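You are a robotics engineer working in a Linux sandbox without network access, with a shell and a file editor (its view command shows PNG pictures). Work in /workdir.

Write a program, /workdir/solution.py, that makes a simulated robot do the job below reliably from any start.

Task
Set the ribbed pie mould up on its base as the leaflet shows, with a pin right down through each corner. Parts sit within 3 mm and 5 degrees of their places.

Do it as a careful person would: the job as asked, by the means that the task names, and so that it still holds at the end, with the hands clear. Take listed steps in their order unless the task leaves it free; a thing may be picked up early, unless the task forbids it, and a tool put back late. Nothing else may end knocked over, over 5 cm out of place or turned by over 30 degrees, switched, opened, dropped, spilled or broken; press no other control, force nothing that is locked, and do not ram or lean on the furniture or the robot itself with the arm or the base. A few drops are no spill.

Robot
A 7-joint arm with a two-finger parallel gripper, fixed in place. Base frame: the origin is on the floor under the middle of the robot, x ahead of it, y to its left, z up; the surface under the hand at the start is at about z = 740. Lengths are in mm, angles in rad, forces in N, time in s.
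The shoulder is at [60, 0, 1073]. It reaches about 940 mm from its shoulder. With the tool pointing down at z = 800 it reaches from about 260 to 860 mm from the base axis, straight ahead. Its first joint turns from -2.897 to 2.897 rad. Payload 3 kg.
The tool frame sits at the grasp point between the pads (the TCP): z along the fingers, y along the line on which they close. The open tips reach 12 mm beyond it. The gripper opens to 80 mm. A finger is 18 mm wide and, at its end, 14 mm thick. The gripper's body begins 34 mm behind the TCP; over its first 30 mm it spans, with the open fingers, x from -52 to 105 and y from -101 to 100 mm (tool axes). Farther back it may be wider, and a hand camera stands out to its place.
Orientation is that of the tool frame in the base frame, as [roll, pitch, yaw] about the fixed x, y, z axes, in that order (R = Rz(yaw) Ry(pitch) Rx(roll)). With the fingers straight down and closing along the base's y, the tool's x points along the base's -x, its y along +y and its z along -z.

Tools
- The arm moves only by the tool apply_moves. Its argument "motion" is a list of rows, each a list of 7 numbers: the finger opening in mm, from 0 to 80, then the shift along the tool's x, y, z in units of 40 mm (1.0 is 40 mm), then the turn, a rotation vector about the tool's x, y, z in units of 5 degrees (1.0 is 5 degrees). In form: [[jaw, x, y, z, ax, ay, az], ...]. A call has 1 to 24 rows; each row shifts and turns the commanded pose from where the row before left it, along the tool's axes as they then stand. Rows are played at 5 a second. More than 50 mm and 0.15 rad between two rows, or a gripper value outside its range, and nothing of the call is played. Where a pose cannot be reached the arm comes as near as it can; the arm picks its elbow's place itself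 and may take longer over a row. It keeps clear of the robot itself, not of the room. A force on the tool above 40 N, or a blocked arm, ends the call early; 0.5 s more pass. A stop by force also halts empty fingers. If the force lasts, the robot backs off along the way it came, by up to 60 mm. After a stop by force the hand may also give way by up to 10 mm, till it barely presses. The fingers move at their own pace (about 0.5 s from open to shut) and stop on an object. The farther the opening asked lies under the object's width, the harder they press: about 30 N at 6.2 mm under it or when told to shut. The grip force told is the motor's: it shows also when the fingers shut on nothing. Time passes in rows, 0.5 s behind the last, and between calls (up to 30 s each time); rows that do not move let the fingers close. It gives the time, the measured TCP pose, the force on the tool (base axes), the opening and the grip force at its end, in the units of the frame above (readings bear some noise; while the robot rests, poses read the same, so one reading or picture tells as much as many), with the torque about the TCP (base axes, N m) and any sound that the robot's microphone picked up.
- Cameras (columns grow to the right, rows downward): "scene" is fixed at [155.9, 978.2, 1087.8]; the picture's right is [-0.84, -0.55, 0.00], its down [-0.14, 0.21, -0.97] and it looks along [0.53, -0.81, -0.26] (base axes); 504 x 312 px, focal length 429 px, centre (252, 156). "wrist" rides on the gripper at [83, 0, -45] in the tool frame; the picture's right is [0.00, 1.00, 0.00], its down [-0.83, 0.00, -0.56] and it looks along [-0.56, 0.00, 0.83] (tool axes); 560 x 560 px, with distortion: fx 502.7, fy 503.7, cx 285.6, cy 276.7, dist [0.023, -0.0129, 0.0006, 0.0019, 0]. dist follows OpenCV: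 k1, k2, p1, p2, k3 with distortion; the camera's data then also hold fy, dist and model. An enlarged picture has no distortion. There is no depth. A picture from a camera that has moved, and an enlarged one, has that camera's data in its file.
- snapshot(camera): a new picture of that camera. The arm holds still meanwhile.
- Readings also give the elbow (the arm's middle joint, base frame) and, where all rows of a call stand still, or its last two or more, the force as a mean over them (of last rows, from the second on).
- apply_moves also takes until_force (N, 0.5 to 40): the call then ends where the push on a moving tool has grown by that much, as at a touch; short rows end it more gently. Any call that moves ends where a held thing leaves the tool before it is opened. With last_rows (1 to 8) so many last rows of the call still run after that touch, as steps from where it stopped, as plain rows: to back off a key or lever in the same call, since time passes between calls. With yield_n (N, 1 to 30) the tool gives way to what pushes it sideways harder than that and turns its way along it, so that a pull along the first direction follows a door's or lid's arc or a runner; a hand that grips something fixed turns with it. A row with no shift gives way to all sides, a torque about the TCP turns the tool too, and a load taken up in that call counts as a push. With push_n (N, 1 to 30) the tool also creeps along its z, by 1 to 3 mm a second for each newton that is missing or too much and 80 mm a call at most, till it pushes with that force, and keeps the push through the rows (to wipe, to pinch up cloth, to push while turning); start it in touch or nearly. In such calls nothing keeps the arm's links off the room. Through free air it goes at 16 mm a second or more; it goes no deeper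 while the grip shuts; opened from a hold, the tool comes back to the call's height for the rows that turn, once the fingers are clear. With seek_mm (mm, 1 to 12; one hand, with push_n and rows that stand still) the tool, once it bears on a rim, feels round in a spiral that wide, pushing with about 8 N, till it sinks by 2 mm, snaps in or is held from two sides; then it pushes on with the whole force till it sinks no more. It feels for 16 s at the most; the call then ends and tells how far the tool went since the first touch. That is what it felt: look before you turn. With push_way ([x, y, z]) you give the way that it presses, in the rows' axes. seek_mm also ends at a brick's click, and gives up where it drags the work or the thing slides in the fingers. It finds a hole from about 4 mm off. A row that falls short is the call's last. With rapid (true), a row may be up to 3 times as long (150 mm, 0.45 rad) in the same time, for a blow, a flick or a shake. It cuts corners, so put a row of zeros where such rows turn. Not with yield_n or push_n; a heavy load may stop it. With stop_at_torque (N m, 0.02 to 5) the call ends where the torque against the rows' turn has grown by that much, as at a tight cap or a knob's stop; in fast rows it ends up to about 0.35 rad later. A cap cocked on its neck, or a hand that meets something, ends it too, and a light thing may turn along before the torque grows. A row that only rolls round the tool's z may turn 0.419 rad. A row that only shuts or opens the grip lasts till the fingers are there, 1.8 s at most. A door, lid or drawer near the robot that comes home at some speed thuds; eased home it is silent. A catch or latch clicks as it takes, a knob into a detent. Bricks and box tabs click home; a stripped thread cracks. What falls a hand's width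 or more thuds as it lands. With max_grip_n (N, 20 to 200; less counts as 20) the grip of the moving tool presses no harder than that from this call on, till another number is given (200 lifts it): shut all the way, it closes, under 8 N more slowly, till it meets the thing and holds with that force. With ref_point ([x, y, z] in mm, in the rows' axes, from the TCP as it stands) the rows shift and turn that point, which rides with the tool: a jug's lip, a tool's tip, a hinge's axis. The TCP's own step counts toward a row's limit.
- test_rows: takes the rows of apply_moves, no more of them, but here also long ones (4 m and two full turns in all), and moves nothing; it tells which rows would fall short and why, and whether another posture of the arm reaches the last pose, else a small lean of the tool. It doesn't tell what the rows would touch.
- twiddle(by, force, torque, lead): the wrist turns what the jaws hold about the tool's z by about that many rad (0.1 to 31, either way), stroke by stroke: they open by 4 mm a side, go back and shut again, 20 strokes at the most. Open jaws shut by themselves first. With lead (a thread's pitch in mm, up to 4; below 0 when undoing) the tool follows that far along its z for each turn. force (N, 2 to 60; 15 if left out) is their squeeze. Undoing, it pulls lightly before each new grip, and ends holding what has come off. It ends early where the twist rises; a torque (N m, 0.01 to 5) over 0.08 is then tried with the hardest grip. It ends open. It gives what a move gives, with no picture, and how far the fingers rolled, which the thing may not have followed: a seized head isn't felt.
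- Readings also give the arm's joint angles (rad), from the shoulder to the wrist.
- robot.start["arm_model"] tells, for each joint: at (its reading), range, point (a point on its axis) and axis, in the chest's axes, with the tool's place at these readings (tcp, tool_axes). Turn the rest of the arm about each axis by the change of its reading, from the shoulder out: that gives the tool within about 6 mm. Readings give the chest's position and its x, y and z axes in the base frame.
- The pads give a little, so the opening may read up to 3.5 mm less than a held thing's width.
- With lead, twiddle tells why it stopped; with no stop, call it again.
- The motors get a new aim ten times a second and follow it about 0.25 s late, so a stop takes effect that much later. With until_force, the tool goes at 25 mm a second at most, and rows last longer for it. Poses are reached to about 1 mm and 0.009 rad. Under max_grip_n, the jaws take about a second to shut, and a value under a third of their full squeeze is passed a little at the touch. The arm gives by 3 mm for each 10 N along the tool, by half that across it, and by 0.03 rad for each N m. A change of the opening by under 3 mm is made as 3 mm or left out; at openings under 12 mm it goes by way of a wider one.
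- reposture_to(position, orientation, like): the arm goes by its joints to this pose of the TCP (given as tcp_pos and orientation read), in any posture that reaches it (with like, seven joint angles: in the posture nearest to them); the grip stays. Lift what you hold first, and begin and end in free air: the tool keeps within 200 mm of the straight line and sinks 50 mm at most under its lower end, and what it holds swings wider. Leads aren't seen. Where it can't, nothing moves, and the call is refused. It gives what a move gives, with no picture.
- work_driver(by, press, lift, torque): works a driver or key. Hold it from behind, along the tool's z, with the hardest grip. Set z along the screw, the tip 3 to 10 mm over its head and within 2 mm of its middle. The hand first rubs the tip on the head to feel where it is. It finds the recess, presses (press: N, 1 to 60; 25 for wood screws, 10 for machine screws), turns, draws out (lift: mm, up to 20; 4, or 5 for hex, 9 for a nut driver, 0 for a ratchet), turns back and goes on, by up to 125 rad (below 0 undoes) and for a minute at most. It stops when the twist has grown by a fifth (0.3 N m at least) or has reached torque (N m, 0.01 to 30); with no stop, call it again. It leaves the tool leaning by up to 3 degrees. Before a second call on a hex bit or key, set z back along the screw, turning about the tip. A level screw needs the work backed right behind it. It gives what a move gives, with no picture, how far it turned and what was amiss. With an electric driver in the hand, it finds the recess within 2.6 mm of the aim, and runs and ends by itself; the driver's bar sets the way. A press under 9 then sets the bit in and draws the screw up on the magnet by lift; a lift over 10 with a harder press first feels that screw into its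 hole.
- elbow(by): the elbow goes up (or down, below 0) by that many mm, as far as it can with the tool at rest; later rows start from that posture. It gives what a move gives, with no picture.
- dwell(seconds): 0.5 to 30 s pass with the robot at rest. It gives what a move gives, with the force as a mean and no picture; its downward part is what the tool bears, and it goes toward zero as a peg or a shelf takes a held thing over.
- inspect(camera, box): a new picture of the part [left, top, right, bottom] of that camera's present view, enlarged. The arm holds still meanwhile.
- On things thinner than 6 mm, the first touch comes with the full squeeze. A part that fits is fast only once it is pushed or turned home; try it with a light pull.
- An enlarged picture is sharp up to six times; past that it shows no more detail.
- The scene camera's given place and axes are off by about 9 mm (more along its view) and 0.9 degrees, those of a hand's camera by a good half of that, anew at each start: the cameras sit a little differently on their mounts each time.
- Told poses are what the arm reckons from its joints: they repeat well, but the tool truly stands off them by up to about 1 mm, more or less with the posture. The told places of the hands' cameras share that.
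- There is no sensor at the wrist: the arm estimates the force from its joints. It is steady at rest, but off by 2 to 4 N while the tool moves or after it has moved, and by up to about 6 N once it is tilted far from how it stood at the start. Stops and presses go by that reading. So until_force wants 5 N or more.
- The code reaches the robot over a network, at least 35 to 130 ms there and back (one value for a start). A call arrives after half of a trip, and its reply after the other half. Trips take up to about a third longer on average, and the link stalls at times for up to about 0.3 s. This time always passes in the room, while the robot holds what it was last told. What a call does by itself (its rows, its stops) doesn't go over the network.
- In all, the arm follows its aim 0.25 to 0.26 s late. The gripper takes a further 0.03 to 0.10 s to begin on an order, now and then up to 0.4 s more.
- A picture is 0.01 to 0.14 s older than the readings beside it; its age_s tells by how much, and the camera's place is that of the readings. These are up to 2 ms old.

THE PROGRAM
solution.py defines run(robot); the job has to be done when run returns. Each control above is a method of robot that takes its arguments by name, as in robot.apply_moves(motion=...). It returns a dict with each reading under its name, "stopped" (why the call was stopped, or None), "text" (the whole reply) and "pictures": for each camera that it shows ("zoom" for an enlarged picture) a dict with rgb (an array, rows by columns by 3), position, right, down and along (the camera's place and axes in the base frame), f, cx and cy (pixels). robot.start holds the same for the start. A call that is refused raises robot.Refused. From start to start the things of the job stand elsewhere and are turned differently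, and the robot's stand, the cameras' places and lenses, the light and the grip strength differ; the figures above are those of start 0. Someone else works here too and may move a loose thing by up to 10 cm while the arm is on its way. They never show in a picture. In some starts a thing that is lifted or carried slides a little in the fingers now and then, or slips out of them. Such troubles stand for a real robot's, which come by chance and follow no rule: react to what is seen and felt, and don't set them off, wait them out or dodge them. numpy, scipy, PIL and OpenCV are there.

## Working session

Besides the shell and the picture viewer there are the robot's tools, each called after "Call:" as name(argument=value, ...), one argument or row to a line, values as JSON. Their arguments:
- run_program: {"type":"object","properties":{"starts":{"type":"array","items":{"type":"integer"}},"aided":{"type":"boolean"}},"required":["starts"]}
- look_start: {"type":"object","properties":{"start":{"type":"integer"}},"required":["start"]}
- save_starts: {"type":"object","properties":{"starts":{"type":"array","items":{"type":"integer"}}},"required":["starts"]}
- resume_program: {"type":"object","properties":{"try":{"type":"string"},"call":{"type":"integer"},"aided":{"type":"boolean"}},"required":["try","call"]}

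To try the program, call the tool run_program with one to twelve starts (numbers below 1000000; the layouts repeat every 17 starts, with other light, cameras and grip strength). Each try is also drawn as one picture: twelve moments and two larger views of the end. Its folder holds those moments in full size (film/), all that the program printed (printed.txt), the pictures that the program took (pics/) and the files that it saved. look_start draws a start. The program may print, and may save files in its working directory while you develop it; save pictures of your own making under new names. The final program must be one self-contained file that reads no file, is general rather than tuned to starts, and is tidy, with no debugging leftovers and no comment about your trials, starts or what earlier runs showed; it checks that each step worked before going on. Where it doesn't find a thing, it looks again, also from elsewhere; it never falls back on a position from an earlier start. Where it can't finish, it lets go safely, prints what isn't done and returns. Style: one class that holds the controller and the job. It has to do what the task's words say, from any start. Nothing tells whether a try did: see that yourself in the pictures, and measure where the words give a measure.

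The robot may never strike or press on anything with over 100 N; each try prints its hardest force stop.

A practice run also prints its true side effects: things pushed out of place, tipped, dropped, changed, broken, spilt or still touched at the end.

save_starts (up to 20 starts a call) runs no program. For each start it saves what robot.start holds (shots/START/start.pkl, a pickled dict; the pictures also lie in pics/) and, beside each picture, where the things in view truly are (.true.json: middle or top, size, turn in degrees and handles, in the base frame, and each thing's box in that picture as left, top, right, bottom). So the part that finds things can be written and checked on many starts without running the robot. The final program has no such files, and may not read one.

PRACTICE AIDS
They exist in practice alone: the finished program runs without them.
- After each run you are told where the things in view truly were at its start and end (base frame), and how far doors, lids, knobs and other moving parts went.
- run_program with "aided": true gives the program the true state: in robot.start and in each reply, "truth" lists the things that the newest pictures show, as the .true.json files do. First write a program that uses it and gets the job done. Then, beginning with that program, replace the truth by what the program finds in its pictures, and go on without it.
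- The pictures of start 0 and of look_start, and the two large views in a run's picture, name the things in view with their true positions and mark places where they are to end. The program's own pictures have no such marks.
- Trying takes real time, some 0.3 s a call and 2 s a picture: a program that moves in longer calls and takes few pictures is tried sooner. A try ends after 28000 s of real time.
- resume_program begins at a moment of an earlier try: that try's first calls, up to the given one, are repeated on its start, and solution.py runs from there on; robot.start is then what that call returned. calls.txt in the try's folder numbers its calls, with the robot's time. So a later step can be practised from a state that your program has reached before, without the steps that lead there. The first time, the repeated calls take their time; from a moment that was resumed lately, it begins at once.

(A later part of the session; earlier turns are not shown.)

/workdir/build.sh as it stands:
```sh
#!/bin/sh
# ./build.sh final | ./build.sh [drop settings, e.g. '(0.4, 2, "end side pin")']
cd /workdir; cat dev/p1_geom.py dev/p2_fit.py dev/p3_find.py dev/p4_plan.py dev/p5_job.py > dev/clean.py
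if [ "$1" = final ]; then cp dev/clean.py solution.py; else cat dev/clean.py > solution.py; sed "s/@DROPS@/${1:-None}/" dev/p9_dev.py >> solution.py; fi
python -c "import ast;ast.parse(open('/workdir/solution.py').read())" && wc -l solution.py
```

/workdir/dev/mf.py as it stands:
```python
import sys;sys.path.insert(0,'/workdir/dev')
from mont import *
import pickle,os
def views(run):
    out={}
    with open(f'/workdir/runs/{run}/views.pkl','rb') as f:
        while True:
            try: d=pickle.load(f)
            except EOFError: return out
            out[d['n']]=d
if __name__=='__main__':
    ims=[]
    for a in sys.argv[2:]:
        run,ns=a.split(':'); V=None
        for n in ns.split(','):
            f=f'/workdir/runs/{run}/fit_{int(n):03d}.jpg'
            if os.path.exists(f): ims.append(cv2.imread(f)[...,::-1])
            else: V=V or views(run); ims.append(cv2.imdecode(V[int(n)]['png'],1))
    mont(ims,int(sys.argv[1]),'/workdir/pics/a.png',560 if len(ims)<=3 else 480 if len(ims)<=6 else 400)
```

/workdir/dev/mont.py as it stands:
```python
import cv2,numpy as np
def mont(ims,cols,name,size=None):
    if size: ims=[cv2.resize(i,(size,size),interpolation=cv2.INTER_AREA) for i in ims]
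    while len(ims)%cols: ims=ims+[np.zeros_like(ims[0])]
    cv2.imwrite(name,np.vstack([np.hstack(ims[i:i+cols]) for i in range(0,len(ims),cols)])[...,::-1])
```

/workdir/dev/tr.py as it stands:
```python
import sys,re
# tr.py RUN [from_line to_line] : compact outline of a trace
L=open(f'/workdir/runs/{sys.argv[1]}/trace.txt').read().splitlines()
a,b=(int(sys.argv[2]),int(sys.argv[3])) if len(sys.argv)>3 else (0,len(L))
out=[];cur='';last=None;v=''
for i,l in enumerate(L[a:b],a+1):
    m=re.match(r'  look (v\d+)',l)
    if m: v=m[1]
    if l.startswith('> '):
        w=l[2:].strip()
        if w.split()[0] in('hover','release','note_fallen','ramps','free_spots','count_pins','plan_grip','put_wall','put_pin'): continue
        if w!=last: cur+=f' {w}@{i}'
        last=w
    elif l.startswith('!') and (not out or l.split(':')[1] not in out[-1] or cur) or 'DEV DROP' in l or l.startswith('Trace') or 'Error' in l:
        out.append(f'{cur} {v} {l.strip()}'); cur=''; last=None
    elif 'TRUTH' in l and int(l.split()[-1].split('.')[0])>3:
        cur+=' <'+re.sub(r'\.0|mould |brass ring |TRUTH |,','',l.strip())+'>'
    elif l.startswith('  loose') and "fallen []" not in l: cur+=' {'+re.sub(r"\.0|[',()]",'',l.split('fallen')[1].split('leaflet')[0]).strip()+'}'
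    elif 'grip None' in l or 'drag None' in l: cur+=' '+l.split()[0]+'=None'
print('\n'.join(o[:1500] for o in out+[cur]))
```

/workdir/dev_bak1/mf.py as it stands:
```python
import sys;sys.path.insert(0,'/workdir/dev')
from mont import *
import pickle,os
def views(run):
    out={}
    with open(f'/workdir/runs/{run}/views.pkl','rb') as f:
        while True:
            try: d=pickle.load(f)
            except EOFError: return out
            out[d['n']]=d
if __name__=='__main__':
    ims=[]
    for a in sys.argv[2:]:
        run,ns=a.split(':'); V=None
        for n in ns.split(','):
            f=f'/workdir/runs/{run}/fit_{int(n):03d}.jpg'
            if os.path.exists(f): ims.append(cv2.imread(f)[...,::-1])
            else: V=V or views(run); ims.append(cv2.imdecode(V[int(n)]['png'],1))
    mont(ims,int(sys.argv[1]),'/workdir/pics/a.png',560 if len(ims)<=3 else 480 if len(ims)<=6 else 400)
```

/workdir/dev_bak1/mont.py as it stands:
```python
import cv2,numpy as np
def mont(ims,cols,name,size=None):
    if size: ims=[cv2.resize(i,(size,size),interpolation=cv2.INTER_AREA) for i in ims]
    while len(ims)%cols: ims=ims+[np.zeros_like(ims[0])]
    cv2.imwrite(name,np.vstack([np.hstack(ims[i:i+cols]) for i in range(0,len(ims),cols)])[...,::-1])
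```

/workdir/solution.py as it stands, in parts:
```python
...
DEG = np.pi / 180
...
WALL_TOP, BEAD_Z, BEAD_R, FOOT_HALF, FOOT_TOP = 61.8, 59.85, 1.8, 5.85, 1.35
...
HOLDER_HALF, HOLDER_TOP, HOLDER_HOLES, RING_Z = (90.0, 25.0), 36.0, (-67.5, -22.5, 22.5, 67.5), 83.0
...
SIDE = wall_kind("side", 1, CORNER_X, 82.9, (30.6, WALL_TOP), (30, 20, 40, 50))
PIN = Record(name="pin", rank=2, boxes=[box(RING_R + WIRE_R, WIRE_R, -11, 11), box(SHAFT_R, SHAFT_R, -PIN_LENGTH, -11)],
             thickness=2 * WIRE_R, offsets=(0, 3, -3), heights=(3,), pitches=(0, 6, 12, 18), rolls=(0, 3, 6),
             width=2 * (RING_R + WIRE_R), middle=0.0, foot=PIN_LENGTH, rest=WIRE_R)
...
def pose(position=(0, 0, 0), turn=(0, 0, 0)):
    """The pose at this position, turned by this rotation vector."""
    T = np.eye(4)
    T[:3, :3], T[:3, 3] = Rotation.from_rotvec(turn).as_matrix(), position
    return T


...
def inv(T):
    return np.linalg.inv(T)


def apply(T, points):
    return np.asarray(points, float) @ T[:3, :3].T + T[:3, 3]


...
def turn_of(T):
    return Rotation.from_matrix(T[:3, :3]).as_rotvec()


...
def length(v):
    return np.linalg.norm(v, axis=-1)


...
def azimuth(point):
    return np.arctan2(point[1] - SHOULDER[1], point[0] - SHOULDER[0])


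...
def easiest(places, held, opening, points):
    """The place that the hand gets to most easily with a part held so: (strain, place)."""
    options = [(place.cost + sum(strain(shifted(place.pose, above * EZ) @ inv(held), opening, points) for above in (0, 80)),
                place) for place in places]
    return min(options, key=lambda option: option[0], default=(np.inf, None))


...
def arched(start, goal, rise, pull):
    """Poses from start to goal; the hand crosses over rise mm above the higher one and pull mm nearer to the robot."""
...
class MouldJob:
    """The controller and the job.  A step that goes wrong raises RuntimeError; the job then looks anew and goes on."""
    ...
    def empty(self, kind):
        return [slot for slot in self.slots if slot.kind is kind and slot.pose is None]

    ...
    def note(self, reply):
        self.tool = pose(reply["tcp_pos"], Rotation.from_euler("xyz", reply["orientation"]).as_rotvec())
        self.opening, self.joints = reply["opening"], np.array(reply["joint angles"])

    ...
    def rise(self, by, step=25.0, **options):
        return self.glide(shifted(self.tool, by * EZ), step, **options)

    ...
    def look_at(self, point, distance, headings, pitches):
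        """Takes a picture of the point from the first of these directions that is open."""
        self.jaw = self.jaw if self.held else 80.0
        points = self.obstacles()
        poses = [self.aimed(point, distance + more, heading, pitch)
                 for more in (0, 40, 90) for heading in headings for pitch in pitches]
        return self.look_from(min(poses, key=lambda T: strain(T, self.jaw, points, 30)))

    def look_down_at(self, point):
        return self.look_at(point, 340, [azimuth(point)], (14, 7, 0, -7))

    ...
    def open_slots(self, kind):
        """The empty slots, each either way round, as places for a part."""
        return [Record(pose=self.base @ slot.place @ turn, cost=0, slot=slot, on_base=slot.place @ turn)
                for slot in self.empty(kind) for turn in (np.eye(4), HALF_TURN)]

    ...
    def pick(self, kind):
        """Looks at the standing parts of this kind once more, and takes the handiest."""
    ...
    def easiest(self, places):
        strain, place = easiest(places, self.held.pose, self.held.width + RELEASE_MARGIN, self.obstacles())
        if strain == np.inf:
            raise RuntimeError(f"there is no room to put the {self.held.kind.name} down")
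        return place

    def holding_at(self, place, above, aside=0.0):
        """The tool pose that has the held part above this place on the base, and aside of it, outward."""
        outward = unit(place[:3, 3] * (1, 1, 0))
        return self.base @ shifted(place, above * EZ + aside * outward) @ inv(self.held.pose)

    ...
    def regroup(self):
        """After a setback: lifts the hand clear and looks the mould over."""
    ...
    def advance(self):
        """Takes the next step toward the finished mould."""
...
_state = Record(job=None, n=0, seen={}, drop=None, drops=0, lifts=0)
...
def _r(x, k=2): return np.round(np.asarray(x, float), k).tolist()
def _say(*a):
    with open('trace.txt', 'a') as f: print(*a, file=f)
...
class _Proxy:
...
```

```bash
cd /workdir && sed -n 489,520p runs/026_start139/trace.txt | cut -c1-200; sed -n 398,410p runs/026_start140/trace.txt | cut -c1-200;  sed -n 630,642p runs/026_start140/trace.txt | cut -c1-200; sed -n 668,680p runs/026_start146/trace.txt | cut -c1-200
```

```text
> seek
  #206 t344.6 travel<look_from rows 8 [454.0, 179.2, 984.4] F [0.2, 1.0, 3.1] op 79.9 q [0.3, -0.1, 0.1, 2.4, 0.0, 1.1, -0.0]  
  look v64 #207
> note_fallen 
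   fit fit_lying v64 pin_outline sup 1.00 n 131 d [-1.06, 0.19, -0.72] [-0.74, -1.61, 0.0] eff 0.2
  #208 t348.1 travel<look_from rows 8 [419.2, 168.3, 921.3] F [1.1, 0.8, 2.5] op 79.9 q [0.3, -0.1, 0.1, 2.6, 0.2, 0.9, 0.4]  
  look v65 #209
  #210 t351.9 travel<look_from rows 15 [439.3, 142.7, 921.4] F [-0.7, 1.3, 1.8] op 79.9 q [0.3, -0.1, 0.1, 2.6, -0.3, 0.8, -0.8]  
  look v66 #211
   fit fit_lying v65 pin_outline sup 1.00 n 262 d [0.15, 0.65, 0.2] [0.29, 0.03, 0.05] eff 0.1
  loose [('pin', [695.0, -24.0, 823.0]), ('pin', [676.0, 16.0, 823.0])] fallen [('pin', [444.0, 166.0, 743.0])] leaflet True
> ramps pin
  n 12 cpu 0.0
> plan_grip  
  grip None cpu 0.1
> plan_drag pin
  drag ([443.0, 166.0, 758.0], [-0.0, -100.0, 0.0]) cpu 0.1
> drag 
  #212 t353.9 jaws<drag rows 3 [439.3, 142.7, 921.4] F [-0.5, 1.2, 1.8] op 0.0 q [0.3, -0.1, 0.1, 2.6, -0.3, 0.8, -0.8]  
  #213 t359.3 travel<reach rows 24 [443.6, 165.5, 848.2] F [0.8, 0.5, 0.5] op 0.0 q [0.8, 0.2, -0.5, 2.9, -0.5, -0.5, -2.9]  
  #214 t362.0 glide<touch_down rows 9 [444.3, 166.4, 798.9] F [-1.3, -1.1, 0.9] op 0.0 q [0.2, 0.4, 0.2, 2.8, -0.0, -0.6, -3.3]  out of reach, approached as far as the arm can: row 6 (row 6: joint 6 a
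  #215 t367.6 glide<touch_down rows 24 [445.5, 166.8, 779.9] F [0.1, -0.1, 1.8] op 0.0 q [0.2, 0.5, 0.2, 2.8, -0.0, -0.6, -3.3]  
  #216 t372.7 glide<touch_down rows 19 [447.3, 166.5, 765.1] F [-1.4, -0.7, 3.9] op 0.0 q [0.2, 0.5, 0.2, 2.8, -0.0, -0.6, -3.3]  
  #217 t373.5 glide<rise rows 1 [446.3, 166.3, 765.3] F [-0.4, -0.6, 3.4] op 0.0 q [0.2, 0.5, 0.2, 2.8, -0.0, -0.6, -3.3]  
  #218 t375.7 glide<rise rows 4 [446.3, 166.8, 854.9] F [-1.7, -0.2, 0.9] op 0.0 q [0.0, 0.1, 0.3, 2.9, -0.2, -0.3, -3.1]  
> seek
  #219 t383.2 travel<look_from rows 24 [414.4, 151.8, 988.1] F [0.4, 0.3, 2.7] op 79.9 q [-2.0, 0.5, 2.4, 2.7, -0.4, 0.9, -0.7]  
  #220 t385.6 travel<look_from rows 9 [400.7, 145.1, 988.5] F [1.8, 1.4, 2.5] op 79.9 q [-2.0, 0.4, 2.4, 2.6, -0.2, 1.1, 0.2]  
  look v67 #222
> note_fallen 
   fit fit_lying v67 pin_outline sup 1.00 n 131 d [-0.76, 0.26, 1.03] [-1.08, -1.39, 0.0] eff 0.2
   fit fit_lying v67 pin_outline sup 0.44 n 131 d [-0.19, 0.1, -1.29] [0.19, -0.0, -0.03] eff 0.1
> plan_grip  
  grip None cpu 0.1
> plan_drag pin
  drag ([701.0, 348.0, 760.0], [-87.0, 50.0, 0.0]) cpu 0.1
> drag 
  #175 t286.8 jaws<drag rows 3 [699.4, 321.7, 924.0] F [-1.1, 1.0, -0.4] op 0.0 q [0.5, 0.8, 0.1, 1.3, -0.3, 1.3, -0.8]  
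  #176 t288.6 travel<reach rows 5 [701.0, 348.1, 849.6] F [-0.7, 2.9, -0.3] op 0.0 q [0.6, 1.1, 0.0, 1.0, -0.4, 1.4, -0.8]  
  #177 t292.4 glide<touch_down rows 9 [701.9, 347.5, 768.6] F [-1.3, 1.0, 0.0] op 0.0 q [0.6, 1.2, -0.0, 0.9, -0.4, 1.3, -0.8]  
  #178 t294.2 glide<touch_down rows 16 [702.9, 348.6, 766.9] F [-1.2, 0.8, 0.4] op 0.0 q [0.6, 1.2, -0.0, 0.9, -0.4, 1.4, -0.8] STOP stopped in row 6: the force on the tool changed by as much a 
  #179 t295.1 glide<rise rows 1 [701.9, 347.6, 768.1] F [-1.1, 0.8, 0.0] op 0.0 q [0.6, 1.2, -0.0, 0.9, -0.4, 1.3, -0.8]  
  #180 t296.5 glide<rise rows 4 [702.1, 348.1, 858.2] F [0.1, 1.8, 0.9] op 0.0 q [0.6, 1.1, 0.0, 1.0, -0.4, 1.4, -0.8]  
> seek
  #181 t300.2 travel<look_from rows 15 [659.2, 323.2, 992.3] F [0.4, 1.2, 0.2] op 80.1 q [0.5, 0.7, -0.0, 1.3, 0.0, 1.5, -0.0]  
> plan_grip  
  grip None cpu 0.1
> plan_drag pin
  drag ([704.0, 349.0, 758.0], [-87.0, 50.0, 0.0]) cpu 0.1
> drag 
  #271 t471.2 jaws<drag rows 3 [702.8, 323.2, 923.5] F [-0.4, -0.2, 0.4] op 0.0 q [0.4, 0.8, 0.1, 1.2, -0.3, 1.3, -0.8]  
  #272 t472.9 travel<reach rows 5 [704.7, 349.2, 848.2] F [-0.1, 1.5, 0.4] op 0.0 q [0.6, 1.1, 0.1, 0.9, -0.5, 1.4, -0.8]  
  #273 t476.9 glide<touch_down rows 9 [703.4, 348.1, 765.5] F [0.0, 2.2, 0.6] op 0.0 q [0.6, 1.2, 0.0, 0.8, -0.5, 1.4, -0.8]  
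  #274 t479.1 glide<touch_down rows 15 [704.4, 349.7, 760.5] F [-0.9, 2.1, 1.3] op 0.0 q [0.6, 1.3, 0.0, 0.8, -0.4, 1.4, -0.8] STOP stopped in row 8: the force on the tool changed by as much a 
  #275 t480.0 glide<rise rows 1 [703.8, 348.9, 761.1] F [-0.5, 2.0, 0.2] op 0.0 q [0.6, 1.3, 0.0, 0.8, -0.4, 1.4, -0.8]  
  #276 t485.2 drag<rescue rows 23 [617.9, 399.1, 759.6] F [0.9, 1.3, 5.8] op 0.0 q [0.7, 1.1, 0.1, 1.2, -0.5, 1.3, -0.6]  
  #277 t486.7 glide<rise rows 4 [618.1, 399.0, 847.7] F [-0.1, 2.4, -0.2] op 0.0 q [0.7, 0.9, 0.1, 1.2, -0.4, 1.4, -0.7]  
> seek
  grip None cpu 0.0
> plan_drag pin
  drag ([804.0, 99.0, 757.0], [25.0, -43.0, 0.0]) cpu 0.1
> drag 
  #268 t410.7 jaws<drag rows 3 [793.4, 78.0, 926.6] F [1.2, -0.5, 0.7] op 0.0 q [0.2, 0.9, 0.0, 1.1, -0.2, 1.3, -0.9]  
  #269 t416.1 travel<reach rows 24 [803.3, 98.2, 926.3] F [1.1, 0.0, 3.0] op 0.0 q [0.1, 0.8, -0.1, 1.3, 0.6, 1.1, 1.2]  
  #270 t417.4 travel<reach rows 3 [804.1, 98.2, 847.1] F [2.5, -0.2, 1.2] op 0.0 q [0.1, 0.9, -0.1, 1.3, 0.7, 1.0, 1.2]  
  #271 t421.1 glide<touch_down rows 9 [803.3, 99.5, 765.2] F [1.4, 0.4, 1.9] op 0.0 q [0.1, 1.1, -0.1, 1.2, 0.7, 1.0, 1.2]  
  #272 t423.4 glide<touch_down rows 15 [803.6, 99.6, 759.6] F [2.0, 0.2, 2.2] op 0.0 q [0.1, 1.1, -0.1, 1.2, 0.7, 0.9, 1.2] STOP stopped in row 8: the force on the tool changed by as much a 
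  #273 t424.1 glide<rise rows 1 [803.5, 99.5, 760.6] F [1.9, 0.1, 1.8] op 0.0 q [0.1, 1.1, -0.1, 1.2, 0.7, 0.9, 1.2]  
  #274 t427.5 drag<rescue rows 14 [828.8, 56.2, 759.8] F [0.8, 0.6, 7.2] op 0.0 q [0.0, 1.2, -0.1, 1.0, 0.7, 1.1, 1.2]  
  #275 t429.0 glide<rise rows 4 [828.1, 56.4, 847.5] F [1.1, -0.8, 2.8] op 0.0 q [0.0, 1.0, -0.1, 1.1, 0.6, 1.1, 1.2]  
> seek
```

```bash
cd /workdir && cat > dev/slips.py <<'EOF'
import re,os,numpy as np
lifts={'end':0,'side':0,'pin':0}
for run in sorted(os.listdir('runs')):
    f=f'runs/{run}/trace.txt'
    if run<'011' or not os.path.exists(f): continue
    L=open(f).read().splitlines(); base=None; seen=-9
    for i,l in enumerate(L):
        m=re.search(r'base \[(.*?)\] (\S+)',l)
        if l.startswith('  mount') and m: base=np.array(eval(m[1])),float(m[2])*np.pi/180
        if 'slipped' in l and l.startswith('!') and i>seen+3:
            seen=i
            if any('DEV DROP' in x for x in L[i-6:i]): continue
            prev=[x for x in L[:i] if x.startswith('  #')]
            k=max(j for j,x in enumerate(prev) if 'jaws<take' in x or j==0)
            t=lambda x: float(re.search(r' t(\S+)',x)[1])
            land=[x for x in L[i:i+45] if 'TRUTH' in x and l.split('the ')[1].split()[0] in x][:1]
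            s=''
            if land:
                c=np.array(eval(re.search(r'\[.*\]',land[0])[0])); d=c-base[0]; a=base[1]
                s=f'on base xy {d[0]*np.cos(a)+d[1]*np.sin(a):.0f},{-d[0]*np.sin(a)+d[1]*np.cos(a):.0f} z {c[2]} yaw {(float(land[0].split()[-2])-a*57.3)%180:.0f} tilt {land[0].split()[-1]}'
            print(run,l.split('the ')[1].split()[0],'call',prev[-1].split()[2],'from %.1f to %.1f s'%(t(prev[-2])-t(prev[k]),t(prev[-1])-t(prev[k])),s)
EOF
python dev/slips.py
```

```text
011_start4 side call glide<pick from 196.4 to 197.5 s on base xy 129,253 z 746.0 yaw 111 tilt 90
011_start7 end call glide<pick from 105.2 to 106.8 s 
011_start8 side call travel<hover from 140.6 to 142.5 s on base xy 62,-136 z 771.0 yaw 156 tilt 0
012_start10 end call travel<hover from 101.0 to 103.2 s on base xy 60,7 z 754.0 yaw 92 tilt 90
012_start12 pin call glide<pick from 239.5 to 240.8 s 
020_start10 end call glide<put_wall from 4.3 to 6.4 s on base xy 91,1 z 774.0 yaw 90 tilt 0
026_start139 side call glide<take from 0.0 to 1.5 s 
026_start139 pin call travel<reach from 2.7 to 6.6 s on base xy 52,100 z 742.0 yaw 71 tilt 90
026_start140 pin call travel<reach from 2.7 to 5.2 s on base xy 114,93 z 745.0 yaw 13 tilt 86
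026_start140 pin call glide<take from 0.0 to 1.3 s 
026_start146 side call travel<reach from 2.4 to 4.1 s on base xy -2,162 z 771.0 yaw 63 tilt 0
026_start146 pin call travel<reach from 2.6 to 4.6 s on base xy 67,-94 z 742.0 yaw 110 tilt 90
026_start146 pin call travel<reach from 2.5 to 5.3 s on base xy -23,-78 z 747.0 yaw 11 tilt 83
026_start146 pin call glide<take from 0.0 to 1.2 s 
026_start146 side call glide<take from 0.0 to 1.4 s 
```

```bash
cd /workdir && cat > dev/x5.py <<'EOF'

def run(robot):
    J = MouldJob(_Proxy(robot)); rng = np.random.default_rng(int(robot.start['tcp_pos'][0] * 10))
    try:
        for _ in range(20):
            try:
                if not J.empty(SIDE): break
                J.advance()
            except RuntimeError: J.regroup()
        known = []
        for k in range(4):
            try:
                J.pick(PIN)
            except RuntimeError as e: print(e); J.regroup(); continue
            slots = J.open_slots(PIN); s = J.empty(PIN)[rng.integers(4)]
            place = J.easiest([p for p in slots if p.slot is s])
            poses = arched(J.tool, J.holding_at(place.on_base, WALL_TOP + 40), 0, 0); poses = poses + poses[-1:] * 3
            i = rng.integers(0, len(poses) - 1)
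            steps = [inv(a) @ b for a, b in zip([J.tool] + poses, poses)]
            rows = [[0.0 if j < i else 16.0] + np.r_[st[:3, 3] / 40, turn_of(st) / (5 * DEG)].tolist() for j, st in enumerate(steps)]
            J.held = None; J.jaw = 16.0
            for a in range(0, len(rows), 24): J.note(robot.apply_moves(motion=rows[a:a + 24]))
            J.rise(60); robot.dwell(seconds=2)
            T = robot.snapshot(camera='scene')['truth']; J.look_down_at(J.base[:3, 3]); T = T + _state.truth
            J.look_down_at(J.holder.pose[:3, 3]); T = T + _state.truth
            home = [apply(J.holder.pose, (x, 0, 50)) for x in HOLDER_HOLES]
            new = [x for x in T if 'ring pin' in x['name'] and all(length(np.array(x['centre']) - c) > 4 for c in known + home)]
            if not new: print('drop', i, len(poses), 'not seen / in holder'); continue
            x = new[0]; c = np.array(x['centre']); known.append(c)
            n0 = _state.n + 1
            for turn in (-50, 10, 70): J.look_at(c, 290, [azimuth(c) + turn * DEG], (14, 7, 0, -7))
            print('drop', i, len(poses), 'base', _r(apply(inv(J.base), c), 0), 'holder', _r(apply(inv(J.holder.pose), c), 0), 'tilt', x['tilt'], 'v', n0)
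            _say('LANDED', n0, x)
    except Exception as e: _say(traceback.format_exc()); print('EXC', repr(e))
EOF
./build.sh && cat dev/x5.py >> solution.py
```

```text
1765 solution.py
```

Call:
run_program(
  starts=[17,19,21,23,30,31,34,35,36,38],
  aided=true,
)

```text
start 17: the program ran to its end; ended at 400 s after 249 calls; force stops 0; side effects: none; picture: runs/027_start17/film.png
truly, at the start (base frame, mm): mould base middle [560.0, 241.0, 744.0], turned -21.0 degrees; mould end middle [440.0, 73.0, 771.0], turned -92.0 degrees; mould side middle [533.0, 512.0, 771.0], turned -56.0 degrees; mould end middle [580.0, 19.0, 771.0], turned -94.0 degrees; mould side middle [705.0, 503.0, 771.0], turned -89.0 degrees; brass ring pin middle [675.0, 61.0, 790.0], turned -77.0 degrees; brass ring pin middle [686.0, 18.0, 790.0], turned -77.0 degrees; brass ring pin middle [695.0, -26.0, 790.0], turned -77.0 degrees; brass ring pin middle [706.0, -70.0, 790.0], turned -77.0 degrees
truly, at the end (base frame, mm): mould base middle [560.0, 241.0, 744.0], turned -21.0 degrees; mould end middle [476.0, 274.0, 774.0], turned 68.0 degrees; mould side middle [573.0, 275.0, 774.0], turned -21.0 degrees; mould end middle [645.0, 209.0, 774.0], turned 69.0 degrees; mould side middle [546.0, 208.0, 774.0], turned -21.0 degrees; brass ring pin middle [649.0, 152.0, 751.0], turned -143.0 degrees; brass ring pin middle [676.0, 114.0, 742.0], turned -61.0 degrees; brass ring pin middle [569.0, 155.0, 745.0], turned -128.0 degrees; brass ring pin middle [658.0, 243.0, 787.0], turned -20.0 degrees; pin holder middle [690.0, -5.0, 758.0], turned -77.0 degrees; leaflet middle [884.0, 286.0, 873.0], turned -99.0 degrees
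drop 8 12 base [-90.0, -37.0, 48.0] holder [249.0, -24.0, 48.0] tilt 2 v 52
drop 6 20 base [-39.0, 77.0, 6.0] holder [184.0, 82.0, 6.0] tilt 87 v 61
drop 1 12 base [-153.0, 77.0, 3.0] holder [120.0, -13.0, 3.0] tilt 90 v 70
drop 3 12 base [-115.0, 51.0, 12.0] holder [162.0, 4.0, 12.0] tilt 77 v 79

start 19: the program ran to its end; ended at 408 s after 258 calls; force stops 0; side effects: none; picture: runs/027_start19/film.png
truly, at the start (base frame, mm): mould base middle [620.0, 324.0, 744.0], turned 177.0 degrees; mould end middle [536.0, 180.0, 771.0], turned -123.0 degrees; mould side middle [455.0, 500.0, 771.0], turned -54.0 degrees; mould end middle [555.0, 60.0, 771.0], turned -64.0 degrees; mould side middle [683.0, 592.0, 771.0], turned -113.0 degrees; brass ring pin middle [676.0, 153.0, 790.0], turned -78.0 degrees; brass ring pin middle [686.0, 109.0, 790.0], turned -78.0 degrees; brass ring pin middle [695.0, 65.0, 790.0], turned -78.0 degrees; brass ring pin middle [706.0, 22.0, 790.0], turned -78.0 degrees
truly, at the end (base frame, mm): mould base middle [620.0, 324.0, 744.0], turned 177.0 degrees; mould end middle [710.0, 319.0, 774.0], turned -93.0 degrees; mould side middle [623.0, 360.0, 774.0], turned -4.0 degrees; mould end middle [530.0, 329.0, 774.0], turned 87.0 degrees; mould side middle [618.0, 288.0, 774.0], turned -3.0 degrees; brass ring pin middle [657.0, 215.0, 749.0], turned 42.0 degrees; brass ring pin middle [634.0, 211.0, 742.0], turned -48.0 degrees; brass ring pin middle [775.0, 121.0, 742.0], turned -149.0 degrees; brass ring pin middle [727.0, 231.0, 751.0], turned -86.0 degrees; pin holder middle [690.0, 87.0, 758.0], turned -78.0 degrees; leaflet middle [943.0, 361.0, 873.0], turned -102.0 degrees
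drop 3 14 base [-112.0, 88.0, 11.0] holder [133.0, -66.0, 11.0] tilt 77 v 52
drop 1 14 base [-166.0, 195.0, 2.0] holder [15.0, -90.0, 2.0] tilt 90 v 61
drop 1 14 base [-19.0, 113.0, 2.0] holder [134.0, 30.0, 2.0] tilt 90 v 70
drop 0 14 base [-43.0, 108.0, 9.0] holder [132.0, 5.0, 9.0] tilt 99 v 79

start 21: the program ran to its end; ended at 391 s after 239 calls; force stops 0; side effects: none; picture: runs/027_start21/film.png
truly, at the start (base frame, mm): mould base middle [584.0, 276.0, 744.0], turned 6.0 degrees; mould end middle [522.0, 141.0, 771.0], turned -127.0 degrees; mould side middle [548.0, 518.0, 771.0], turned -58.0 degrees; mould end middle [589.0, 58.0, 771.0], turned -89.0 degrees; mould side middle [708.0, 552.0, 771.0], turned -64.0 degrees; brass ring pin middle [669.0, 99.0, 790.0], turned -70.0 degrees; brass ring pin middle [686.0, 57.0, 790.0], turned -70.0 degrees; brass ring pin middle [700.0, 15.0, 790.0], turned -70.0 degrees; brass ring pin middle [716.0, -27.0, 790.0], turned -70.0 degrees; pin holder middle [692.0, 35.0, 758.0], turned -70.0 degrees
truly, at the end (base frame, mm): mould base middle [584.0, 276.0, 744.0], turned 7.0 degrees; mould end middle [495.0, 266.0, 774.0], turned -84.0 degrees; mould side middle [588.0, 240.0, 774.0], turned -173.0 degrees; mould end middle [674.0, 287.0, 774.0], turned 97.0 degrees; mould side middle [580.0, 311.0, 774.0], turned -173.0 degrees; brass ring pin middle [682.0, 198.0, 747.0], turned 176.0 degrees; brass ring pin middle [685.0, 58.0, 790.0], turned -50.0 degrees; brass ring pin middle [570.0, 192.0, 742.0], turned -91.0 degrees; brass ring pin middle [748.0, 13.0, 742.0], turned 176.0 degrees; pin holder middle [692.0, 35.0, 758.0], turned -70.0 degrees; leaflet middle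 [936.0, 200.0, 873.0], turned -106.0 degrees
drop 1 15 base [132.0, -280.0, 2.0] holder [-40.0, -44.0, 2.0] tilt 90 v 53
drop 5 14 base [-24.0, -82.0, 2.0] holder [190.0, 62.0, 2.0] tilt 90 v 62
drop 3 18 base [87.0, -89.0, 7.0] holder [157.0, -45.0, 7.0] tilt 83 v 71
no pin was found that can be taken

start 23: the program ran to its end; ended at 709 s after 393 calls; force stops 0; side effects: none; picture: runs/027_start23/film.png
truly, at the start (base frame, mm): mould base middle [593.0, 174.0, 744.0], turned 88.0 degrees; mould end middle [730.0, -53.0, 771.0], turned -83.0 degrees; mould side middle [610.0, 406.0, 771.0], turned -72.0 degrees; mould end middle [672.0, -43.0, 771.0], turned -83.0 degrees; mould side middle [785.0, 356.0, 771.0], turned -129.0 degrees; brass ring pin middle [853.0, 110.0, 790.0], turned -114.0 degrees; brass ring pin middle [835.0, 68.0, 790.0], turned -114.0 degrees; brass ring pin middle [817.0, 27.0, 790.0], turned -114.0 degrees; brass ring pin middle [799.0, -14.0, 790.0], turned -114.0 degrees
truly, at the end (base frame, mm): mould base middle [592.0, 177.0, 744.0], turned 88.0 degrees; mould end middle [595.0, 267.0, 774.0], turned 178.0 degrees; mould side middle [628.0, 175.0, 774.0], turned -92.0 degrees; mould end middle [589.0, 87.0, 774.0], turned -2.0 degrees; mould side middle [520.0, 178.0, 749.0], turned -91.0 degrees; brass ring pin middle [712.0, 268.0, 742.0], turned -35.0 degrees; brass ring pin middle [584.0, 246.0, 755.0], turned -87.0 degrees; brass ring pin middle [666.0, 221.0, 742.0], turned -14.0 degrees; brass ring pin middle [552.0, 47.0, 742.0], turned 94.0 degrees; pin holder middle [829.0, 47.0, 758.0], turned -116.0 degrees; leaflet middle [1023.0, 135.0, 873.0], turned -92.0 degrees
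drop 5 11 base [-130.0, 37.0, 2.0] holder [-110.0, 251.0, 2.0] tilt 90 v 87
drop 8 14 base [47.0, -72.0, 7.0] holder [95.0, 217.0, 7.0] tilt 97 v 96
drop 7 13 base [70.0, 11.0, 15.0] holder [86.0, 302.0, 15.0] tilt 82 v 105
drop 0 11 base [96.0, -116.0, 2.0] holder [157.0, 193.0, 2.0] tilt 90 v 114

start 30: the program ran to its end; ended at 424 s after 267 calls; force stops 0; side effects: none; picture: runs/027_start30/film.png
truly, at the start (base frame, mm): mould base middle [682.0, 258.0, 744.0], turned 149.0 degrees; mould end middle [481.0, 23.0, 771.0], turned -61.0 degrees; mould side middle [558.0, 534.0, 771.0], turned -89.0 degrees; mould end middle [582.0, 48.0, 771.0], turned -63.0 degrees; mould side middle [757.0, 496.0, 771.0], turned -58.0 degrees; brass ring pin middle [760.0, 95.0, 790.0], turned -123.0 degrees; brass ring pin middle [735.0, 57.0, 790.0], turned -123.0 degrees; brass ring pin middle [710.0, 20.0, 790.0], turned -123.0 degrees; brass ring pin middle [686.0, -18.0, 790.0], turned -123.0 degrees
truly, at the end (base frame, mm): mould base middle [682.0, 258.0, 744.0], turned 149.0 degrees; mould end middle [605.0, 305.0, 774.0], turned 59.0 degrees; mould side middle [701.0, 289.0, 774.0], turned -31.0 degrees; mould end middle [759.0, 210.0, 774.0], turned 59.0 degrees; mould side middle [664.0, 226.0, 774.0], turned 149.0 degrees; brass ring pin middle [578.0, 200.0, 742.0], turned -121.0 degrees; brass ring pin middle [744.0, 156.0, 750.0], turned -29.0 degrees; brass ring pin middle [613.0, 47.0, 742.0], turned -11.0 degrees; pin holder middle [722.0, 38.0, 758.0], turned -123.0 degrees; leaflet middle [1016.0, 195.0, 873.0], turned -90.0 degrees
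drop 1 16 base [-50.0, 215.0, 3.0] holder [-52.0, 96.0, 2.0] tilt 90 v 53
drop 7 16 base [-105.0, 54.0, 11.0] holder [111.0, 46.0, 11.0] tilt 90 v 62
drop 2 16 base [-142.0, 49.0, 3.0] holder [117.0, 10.0, 2.0] tilt 90 v 71
drop 10 16 base [59.0, 102.0, 3.0] holder [56.0, 210.0, 3.0] tilt 90 v 80

start 31: the program ran to its end; ended at 404 s after 253 calls; force stops 0; side effects: none; picture: runs/027_start31/film.png
truly, at the start (base frame, mm): mould base middle [535.0, 156.0, 744.0], turned -66.0 degrees; mould end middle [563.0, -85.0, 771.0], turned -78.0 degrees; mould side middle [535.0, 413.0, 771.0], turned -69.0 degrees; mould end middle [695.0, 46.0, 771.0], turned -93.0 degrees; mould side middle [714.0, 396.0, 771.0], turned -62.0 degrees; brass ring pin middle [815.0, 43.0, 790.0], turned -85.0 degrees; brass ring pin middle [820.0, -2.0, 790.0], turned -85.0 degrees; brass ring pin middle [824.0, -47.0, 790.0], turned -85.0 degrees; brass ring pin middle [829.0, -91.0, 790.0], turned -85.0 degrees
truly, at the end (base frame, mm): mould base middle [535.0, 155.0, 744.0], turned -66.0 degrees; mould end middle [498.0, 238.0, 774.0], turned 24.0 degrees; mould side middle [502.0, 141.0, 774.0], turned -66.0 degrees; mould end middle [571.0, 73.0, 774.0], turned -157.0 degrees; mould side middle [567.0, 170.0, 774.0], turned -66.0 degrees; brass ring pin middle [602.0, 190.0, 742.0], turned -157.0 degrees; brass ring pin middle [529.0, 349.0, 742.0], turned -129.0 degrees; brass ring pin middle [744.0, 44.0, 742.0], turned 161.0 degrees; brass ring pin middle [826.0, -91.0, 790.0], turned -113.0 degrees; pin holder middle [821.0, -25.0, 758.0], turned -85.0 degrees; leaflet middle [997.0, 228.0, 873.0], turned -86.0 degrees
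drop 0 13 not seen / in holder
drop 1 16 base [-186.0, -146.0, 2.0] holder [75.0, 71.0, 3.0] tilt 90 v 58
drop 6 15 base [180.0, -72.0, 2.0] holder [400.0, 257.0, 3.0] tilt 90 v 67
drop 5 15 base [5.0, -75.0, 2.0] holder [235.0, 198.0, 3.0] tilt 90 v 76

start 34: the program ran to its end; ended at 399 s after 257 calls; force stops 1, the hardest at 40 N; side effects: none; picture: runs/027_start34/film.png
truly, at the start (base frame, mm): mould base middle [560.0, 241.0, 744.0], turned -21.0 degrees; mould end middle [440.0, 73.0, 771.0], turned -92.0 degrees; mould side middle [533.0, 512.0, 771.0], turned -56.0 degrees; mould end middle [580.0, 19.0, 771.0], turned -94.0 degrees; mould side middle [705.0, 503.0, 771.0], turned -89.0 degrees; brass ring pin middle [675.0, 61.0, 790.0], turned -77.0 degrees; brass ring pin middle [686.0, 18.0, 790.0], turned -77.0 degrees; brass ring pin middle [695.0, -26.0, 790.0], turned -77.0 degrees; brass ring pin middle [706.0, -70.0, 790.0], turned -77.0 degrees
truly, at the end (base frame, mm): mould base middle [560.0, 241.0, 744.0], turned -21.0 degrees; mould end middle [477.0, 274.0, 774.0], turned -111.0 degrees; mould side middle [574.0, 275.0, 774.0], turned -21.0 degrees; mould end middle [644.0, 209.0, 774.0], turned 69.0 degrees; mould side middle [548.0, 208.0, 774.0], turned -21.0 degrees; brass ring pin middle [658.0, 243.0, 787.0], turned -21.0 degrees; brass ring pin middle [617.0, 118.0, 742.0], turned -134.0 degrees; brass ring pin middle [555.0, 135.0, 742.0], turned -171.0 degrees; brass ring pin middle [638.0, -59.0, 742.0], turned -154.0 degrees; leaflet middle [884.0, 286.0, 873.0], turned -99.0 degrees; pin holder middle [691.0, -5.0, 758.0], turned -77.0 degrees
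drop 0 20 base [-180.0, 253.0, 3.0] holder [-40.0, 63.0, 2.0] tilt 90 v 52
drop 6 20 base [-45.0, 82.0, 3.0] holder [177.0, 80.0, 2.0] tilt 90 v 61
drop 2 20 base [-97.0, 95.0, 3.0] holder [136.0, 44.0, 2.0] tilt 90 v 70
drop 10 12 base [-91.0, -36.0, 48.0] holder [249.0, -23.0, 47.0] tilt 2 v 79

start 35: the program ran to its end; ended at 395 s after 251 calls; force stops 0; side effects: none; picture: runs/027_start35/film.png
truly, at the start (base frame, mm): mould base middle [619.0, 313.0, 744.0], turned -155.0 degrees; mould end middle [695.0, 57.0, 771.0], turned -92.0 degrees; mould side middle [533.0, 570.0, 771.0], turned -88.0 degrees; mould end middle [556.0, 115.0, 771.0], turned -51.0 degrees; mould side middle [677.0, 538.0, 771.0], turned -85.0 degrees; brass ring pin middle [810.0, 168.0, 790.0], turned -77.0 degrees; brass ring pin middle [821.0, 124.0, 790.0], turned -77.0 degrees; brass ring pin middle [830.0, 80.0, 790.0], turned -77.0 degrees; brass ring pin middle [841.0, 36.0, 790.0], turned -77.0 degrees
truly, at the end (base frame, mm): mould base middle [619.0, 313.0, 744.0], turned -155.0 degrees; mould end middle [701.0, 351.0, 774.0], turned -65.0 degrees; mould side middle [634.0, 280.0, 774.0], turned -155.0 degrees; mould end middle [537.0, 276.0, 774.0], turned 115.0 degrees; mould side middle [604.0, 346.0, 774.0], turned -155.0 degrees; brass ring pin middle [552.0, 243.0, 787.0], turned -158.0 degrees; brass ring pin middle [766.0, 181.0, 742.0], turned 153.0 degrees; brass ring pin middle [685.0, 385.0, 787.0], turned -153.0 degrees; brass ring pin middle [592.0, 194.0, 742.0], turned 154.0 degrees; pin holder middle [825.0, 102.0, 758.0], turned -77.0 degrees
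drop 5 14 base [-74.0, -97.0, 3.0] holder [142.0, 206.0, 3.0] tilt 90 v 52
drop 11 14 base [91.0, 37.0, 48.0] holder [308.0, 73.0, 48.0] tilt 2 v 61
drop 1 14 base [79.0, -182.0, 3.0] holder [92.0, 39.0, 3.0] tilt 90 v 70
drop 13 15 base [-89.0, -36.0, 48.0] holder [201.0, 233.0, 48.0] tilt 2 v 79

start 36: the program ran to its end; ended at 417 s after 252 calls; force stops 0; side effects: none; picture: runs/027_start36/film.png
truly, at the start (base frame, mm): mould base middle [620.0, 324.0, 744.0], turned 177.0 degrees; mould end middle [536.0, 180.0, 771.0], turned -123.0 degrees; mould side middle [455.0, 500.0, 771.0], turned -54.0 degrees; mould end middle [555.0, 60.0, 771.0], turned -64.0 degrees; mould side middle [683.0, 592.0, 771.0], turned -113.0 degrees; brass ring pin middle [676.0, 153.0, 790.0], turned -78.0 degrees; brass ring pin middle [686.0, 109.0, 790.0], turned -78.0 degrees; brass ring pin middle [695.0, 65.0, 790.0], turned -78.0 degrees; brass ring pin middle [706.0, 22.0, 790.0], turned -78.0 degrees; pin holder middle [690.0, 86.0, 758.0], turned -78.0 degrees
truly, at the end (base frame, mm): mould base middle [620.0, 324.0, 744.0], turned 177.0 degrees; mould end middle [710.0, 319.0, 774.0], turned -93.0 degrees; mould side middle [623.0, 360.0, 774.0], turned -3.0 degrees; mould end middle [530.0, 329.0, 774.0], turned 87.0 degrees; mould side middle [618.0, 288.0, 774.0], turned -3.0 degrees; brass ring pin middle [480.0, 294.0, 747.0], turned 65.0 degrees; brass ring pin middle [655.0, 184.0, 770.0], turned 118.0 degrees; brass ring pin middle [549.0, 353.0, 786.0], turned 40.0 degrees; pin holder middle [691.0, 87.0, 758.0], turned -77.0 degrees
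drop 0 14 base [-157.0, 253.0, 2.0] holder [-38.0, -64.0, 2.0] tilt 90 v 52
drop 8 14 base [73.0, -24.0, 46.0] holder [291.0, 81.0, 46.0] tilt 30 v 61
drop 1 14 base [-44.0, 139.0, 30.0] holder [103.0, 13.0, 30.0] tilt 125 v 70
drop 10 14 base [138.0, 39.0, 7.0] holder [249.0, 160.0, 7.0] tilt 97 v 79

start 38: the program ran to its end; ended at 462 s after 272 calls; force stops 1, the hardest at 40 N; side effects: none; picture: runs/027_start38/film.png
truly, at the start (base frame, mm): mould base middle [584.0, 276.0, 744.0], turned 6.0 degrees; mould end middle [522.0, 141.0, 771.0], turned -127.0 degrees; mould side middle [548.0, 518.0, 771.0], turned -58.0 degrees; mould end middle [589.0, 58.0, 771.0], turned -89.0 degrees; mould side middle [708.0, 552.0, 771.0], turned -64.0 degrees; brass ring pin middle [669.0, 99.0, 790.0], turned -70.0 degrees; brass ring pin middle [686.0, 57.0, 790.0], turned -70.0 degrees; brass ring pin middle [700.0, 15.0, 790.0], turned -70.0 degrees; brass ring pin middle [716.0, -27.0, 790.0], turned -70.0 degrees; pin holder middle [692.0, 35.0, 758.0], turned -70.0 degrees
truly, at the end (base frame, mm): mould base middle [584.0, 275.0, 744.0], turned 7.0 degrees; mould end middle [495.0, 264.0, 774.0], turned -82.0 degrees; mould side middle [589.0, 240.0, 774.0], turned -173.0 degrees; mould end middle [674.0, 285.0, 774.0], turned -83.0 degrees; mould side middle [580.0, 311.0, 774.0], turned -174.0 degrees; brass ring pin middle [522.0, 207.0, 780.0], turned -88.0 degrees; brass ring pin middle [683.0, 57.0, 790.0], turned -70.0 degrees; brass ring pin middle [477.0, 182.0, 742.0], turned -92.0 degrees; brass ring pin middle [777.0, 20.0, 742.0], turned -8.0 degrees; pin holder middle [693.0, 35.0, 758.0], turned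 -70.0 degrees; leaflet middle [936.0, 200.0, 873.0], turned -106.0 degrees
drop 0 14 base [162.0, -277.0, 2.0] holder [-43.0, -74.0, 2.0] tilt 90 v 64
drop 5 14 base [-118.0, -81.0, 2.0] holder [212.0, 153.0, 2.0] tilt 90 v 73
the pin slipped out of the fingers
drop 5 14 base [-70.0, -62.0, 40.0] holder [220.0, 102.0, 40.0] tilt 24 v 87
```

```bash
cd /workdir && python dev/tr.py 027_start23 | cut -c1-900; grep -n "40 N\|exceed\|above" runs/027_start34/trace.txt runs/027_start38/trace.txt | cut -c1-250; python dev/mf.py 4 027_start36:62,71,80 027_start38:88 027_start17:80 027_start19:80 027_start23:106 027_start30:63
```

```text
 calibrate@1 seek@55 survey@56 pick end@78 take@86 v21 ! hover: the end slipped out of the fingers
 regroup@105 check@108 <end [698 45 746] -18 91> seek@115 {[end [698 45 746]]} stand_up@135 take@136 v27 ! take: the fingers met something on their way to the end
 regroup@148 check@151 seek@158 {[end [698 45 746]]} stand_up@178 take@179 v33 ! take: the fingers met something on their way to the end
 regroup@191 check@194 seek@201 {[end [698 45 746]]} stand_up@221 take@222 v39 ! take: the fingers met something on their way to the end
 regroup@234 check@237 seek@244 {[end [699 45 746]]} stand_up@264 take@265 v45 ! take: the fingers met something on their way to the end
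 regroup@277 check@280 seek@287 {[end [698 44 746]]} stand_up@307 take@308 swing_up@337 pick end@344 take@352 check@397 pick end@406 take@413 check@473 pick side@484 take@491 check@538 pick side@550 take@557 check@603 pick pin@617 take@627 <pin [552 47 742] 94 90> pick pin@656 take@666 <pin [666 221 747] -34 97> pick pin@694 take@704 <side [520 178 749] -91 95> <pin [584 246 755] -87 82> pick pin@733 take@743 <pin [712 268 742] -35 90> <pin [666 221 742] -14 90>
```

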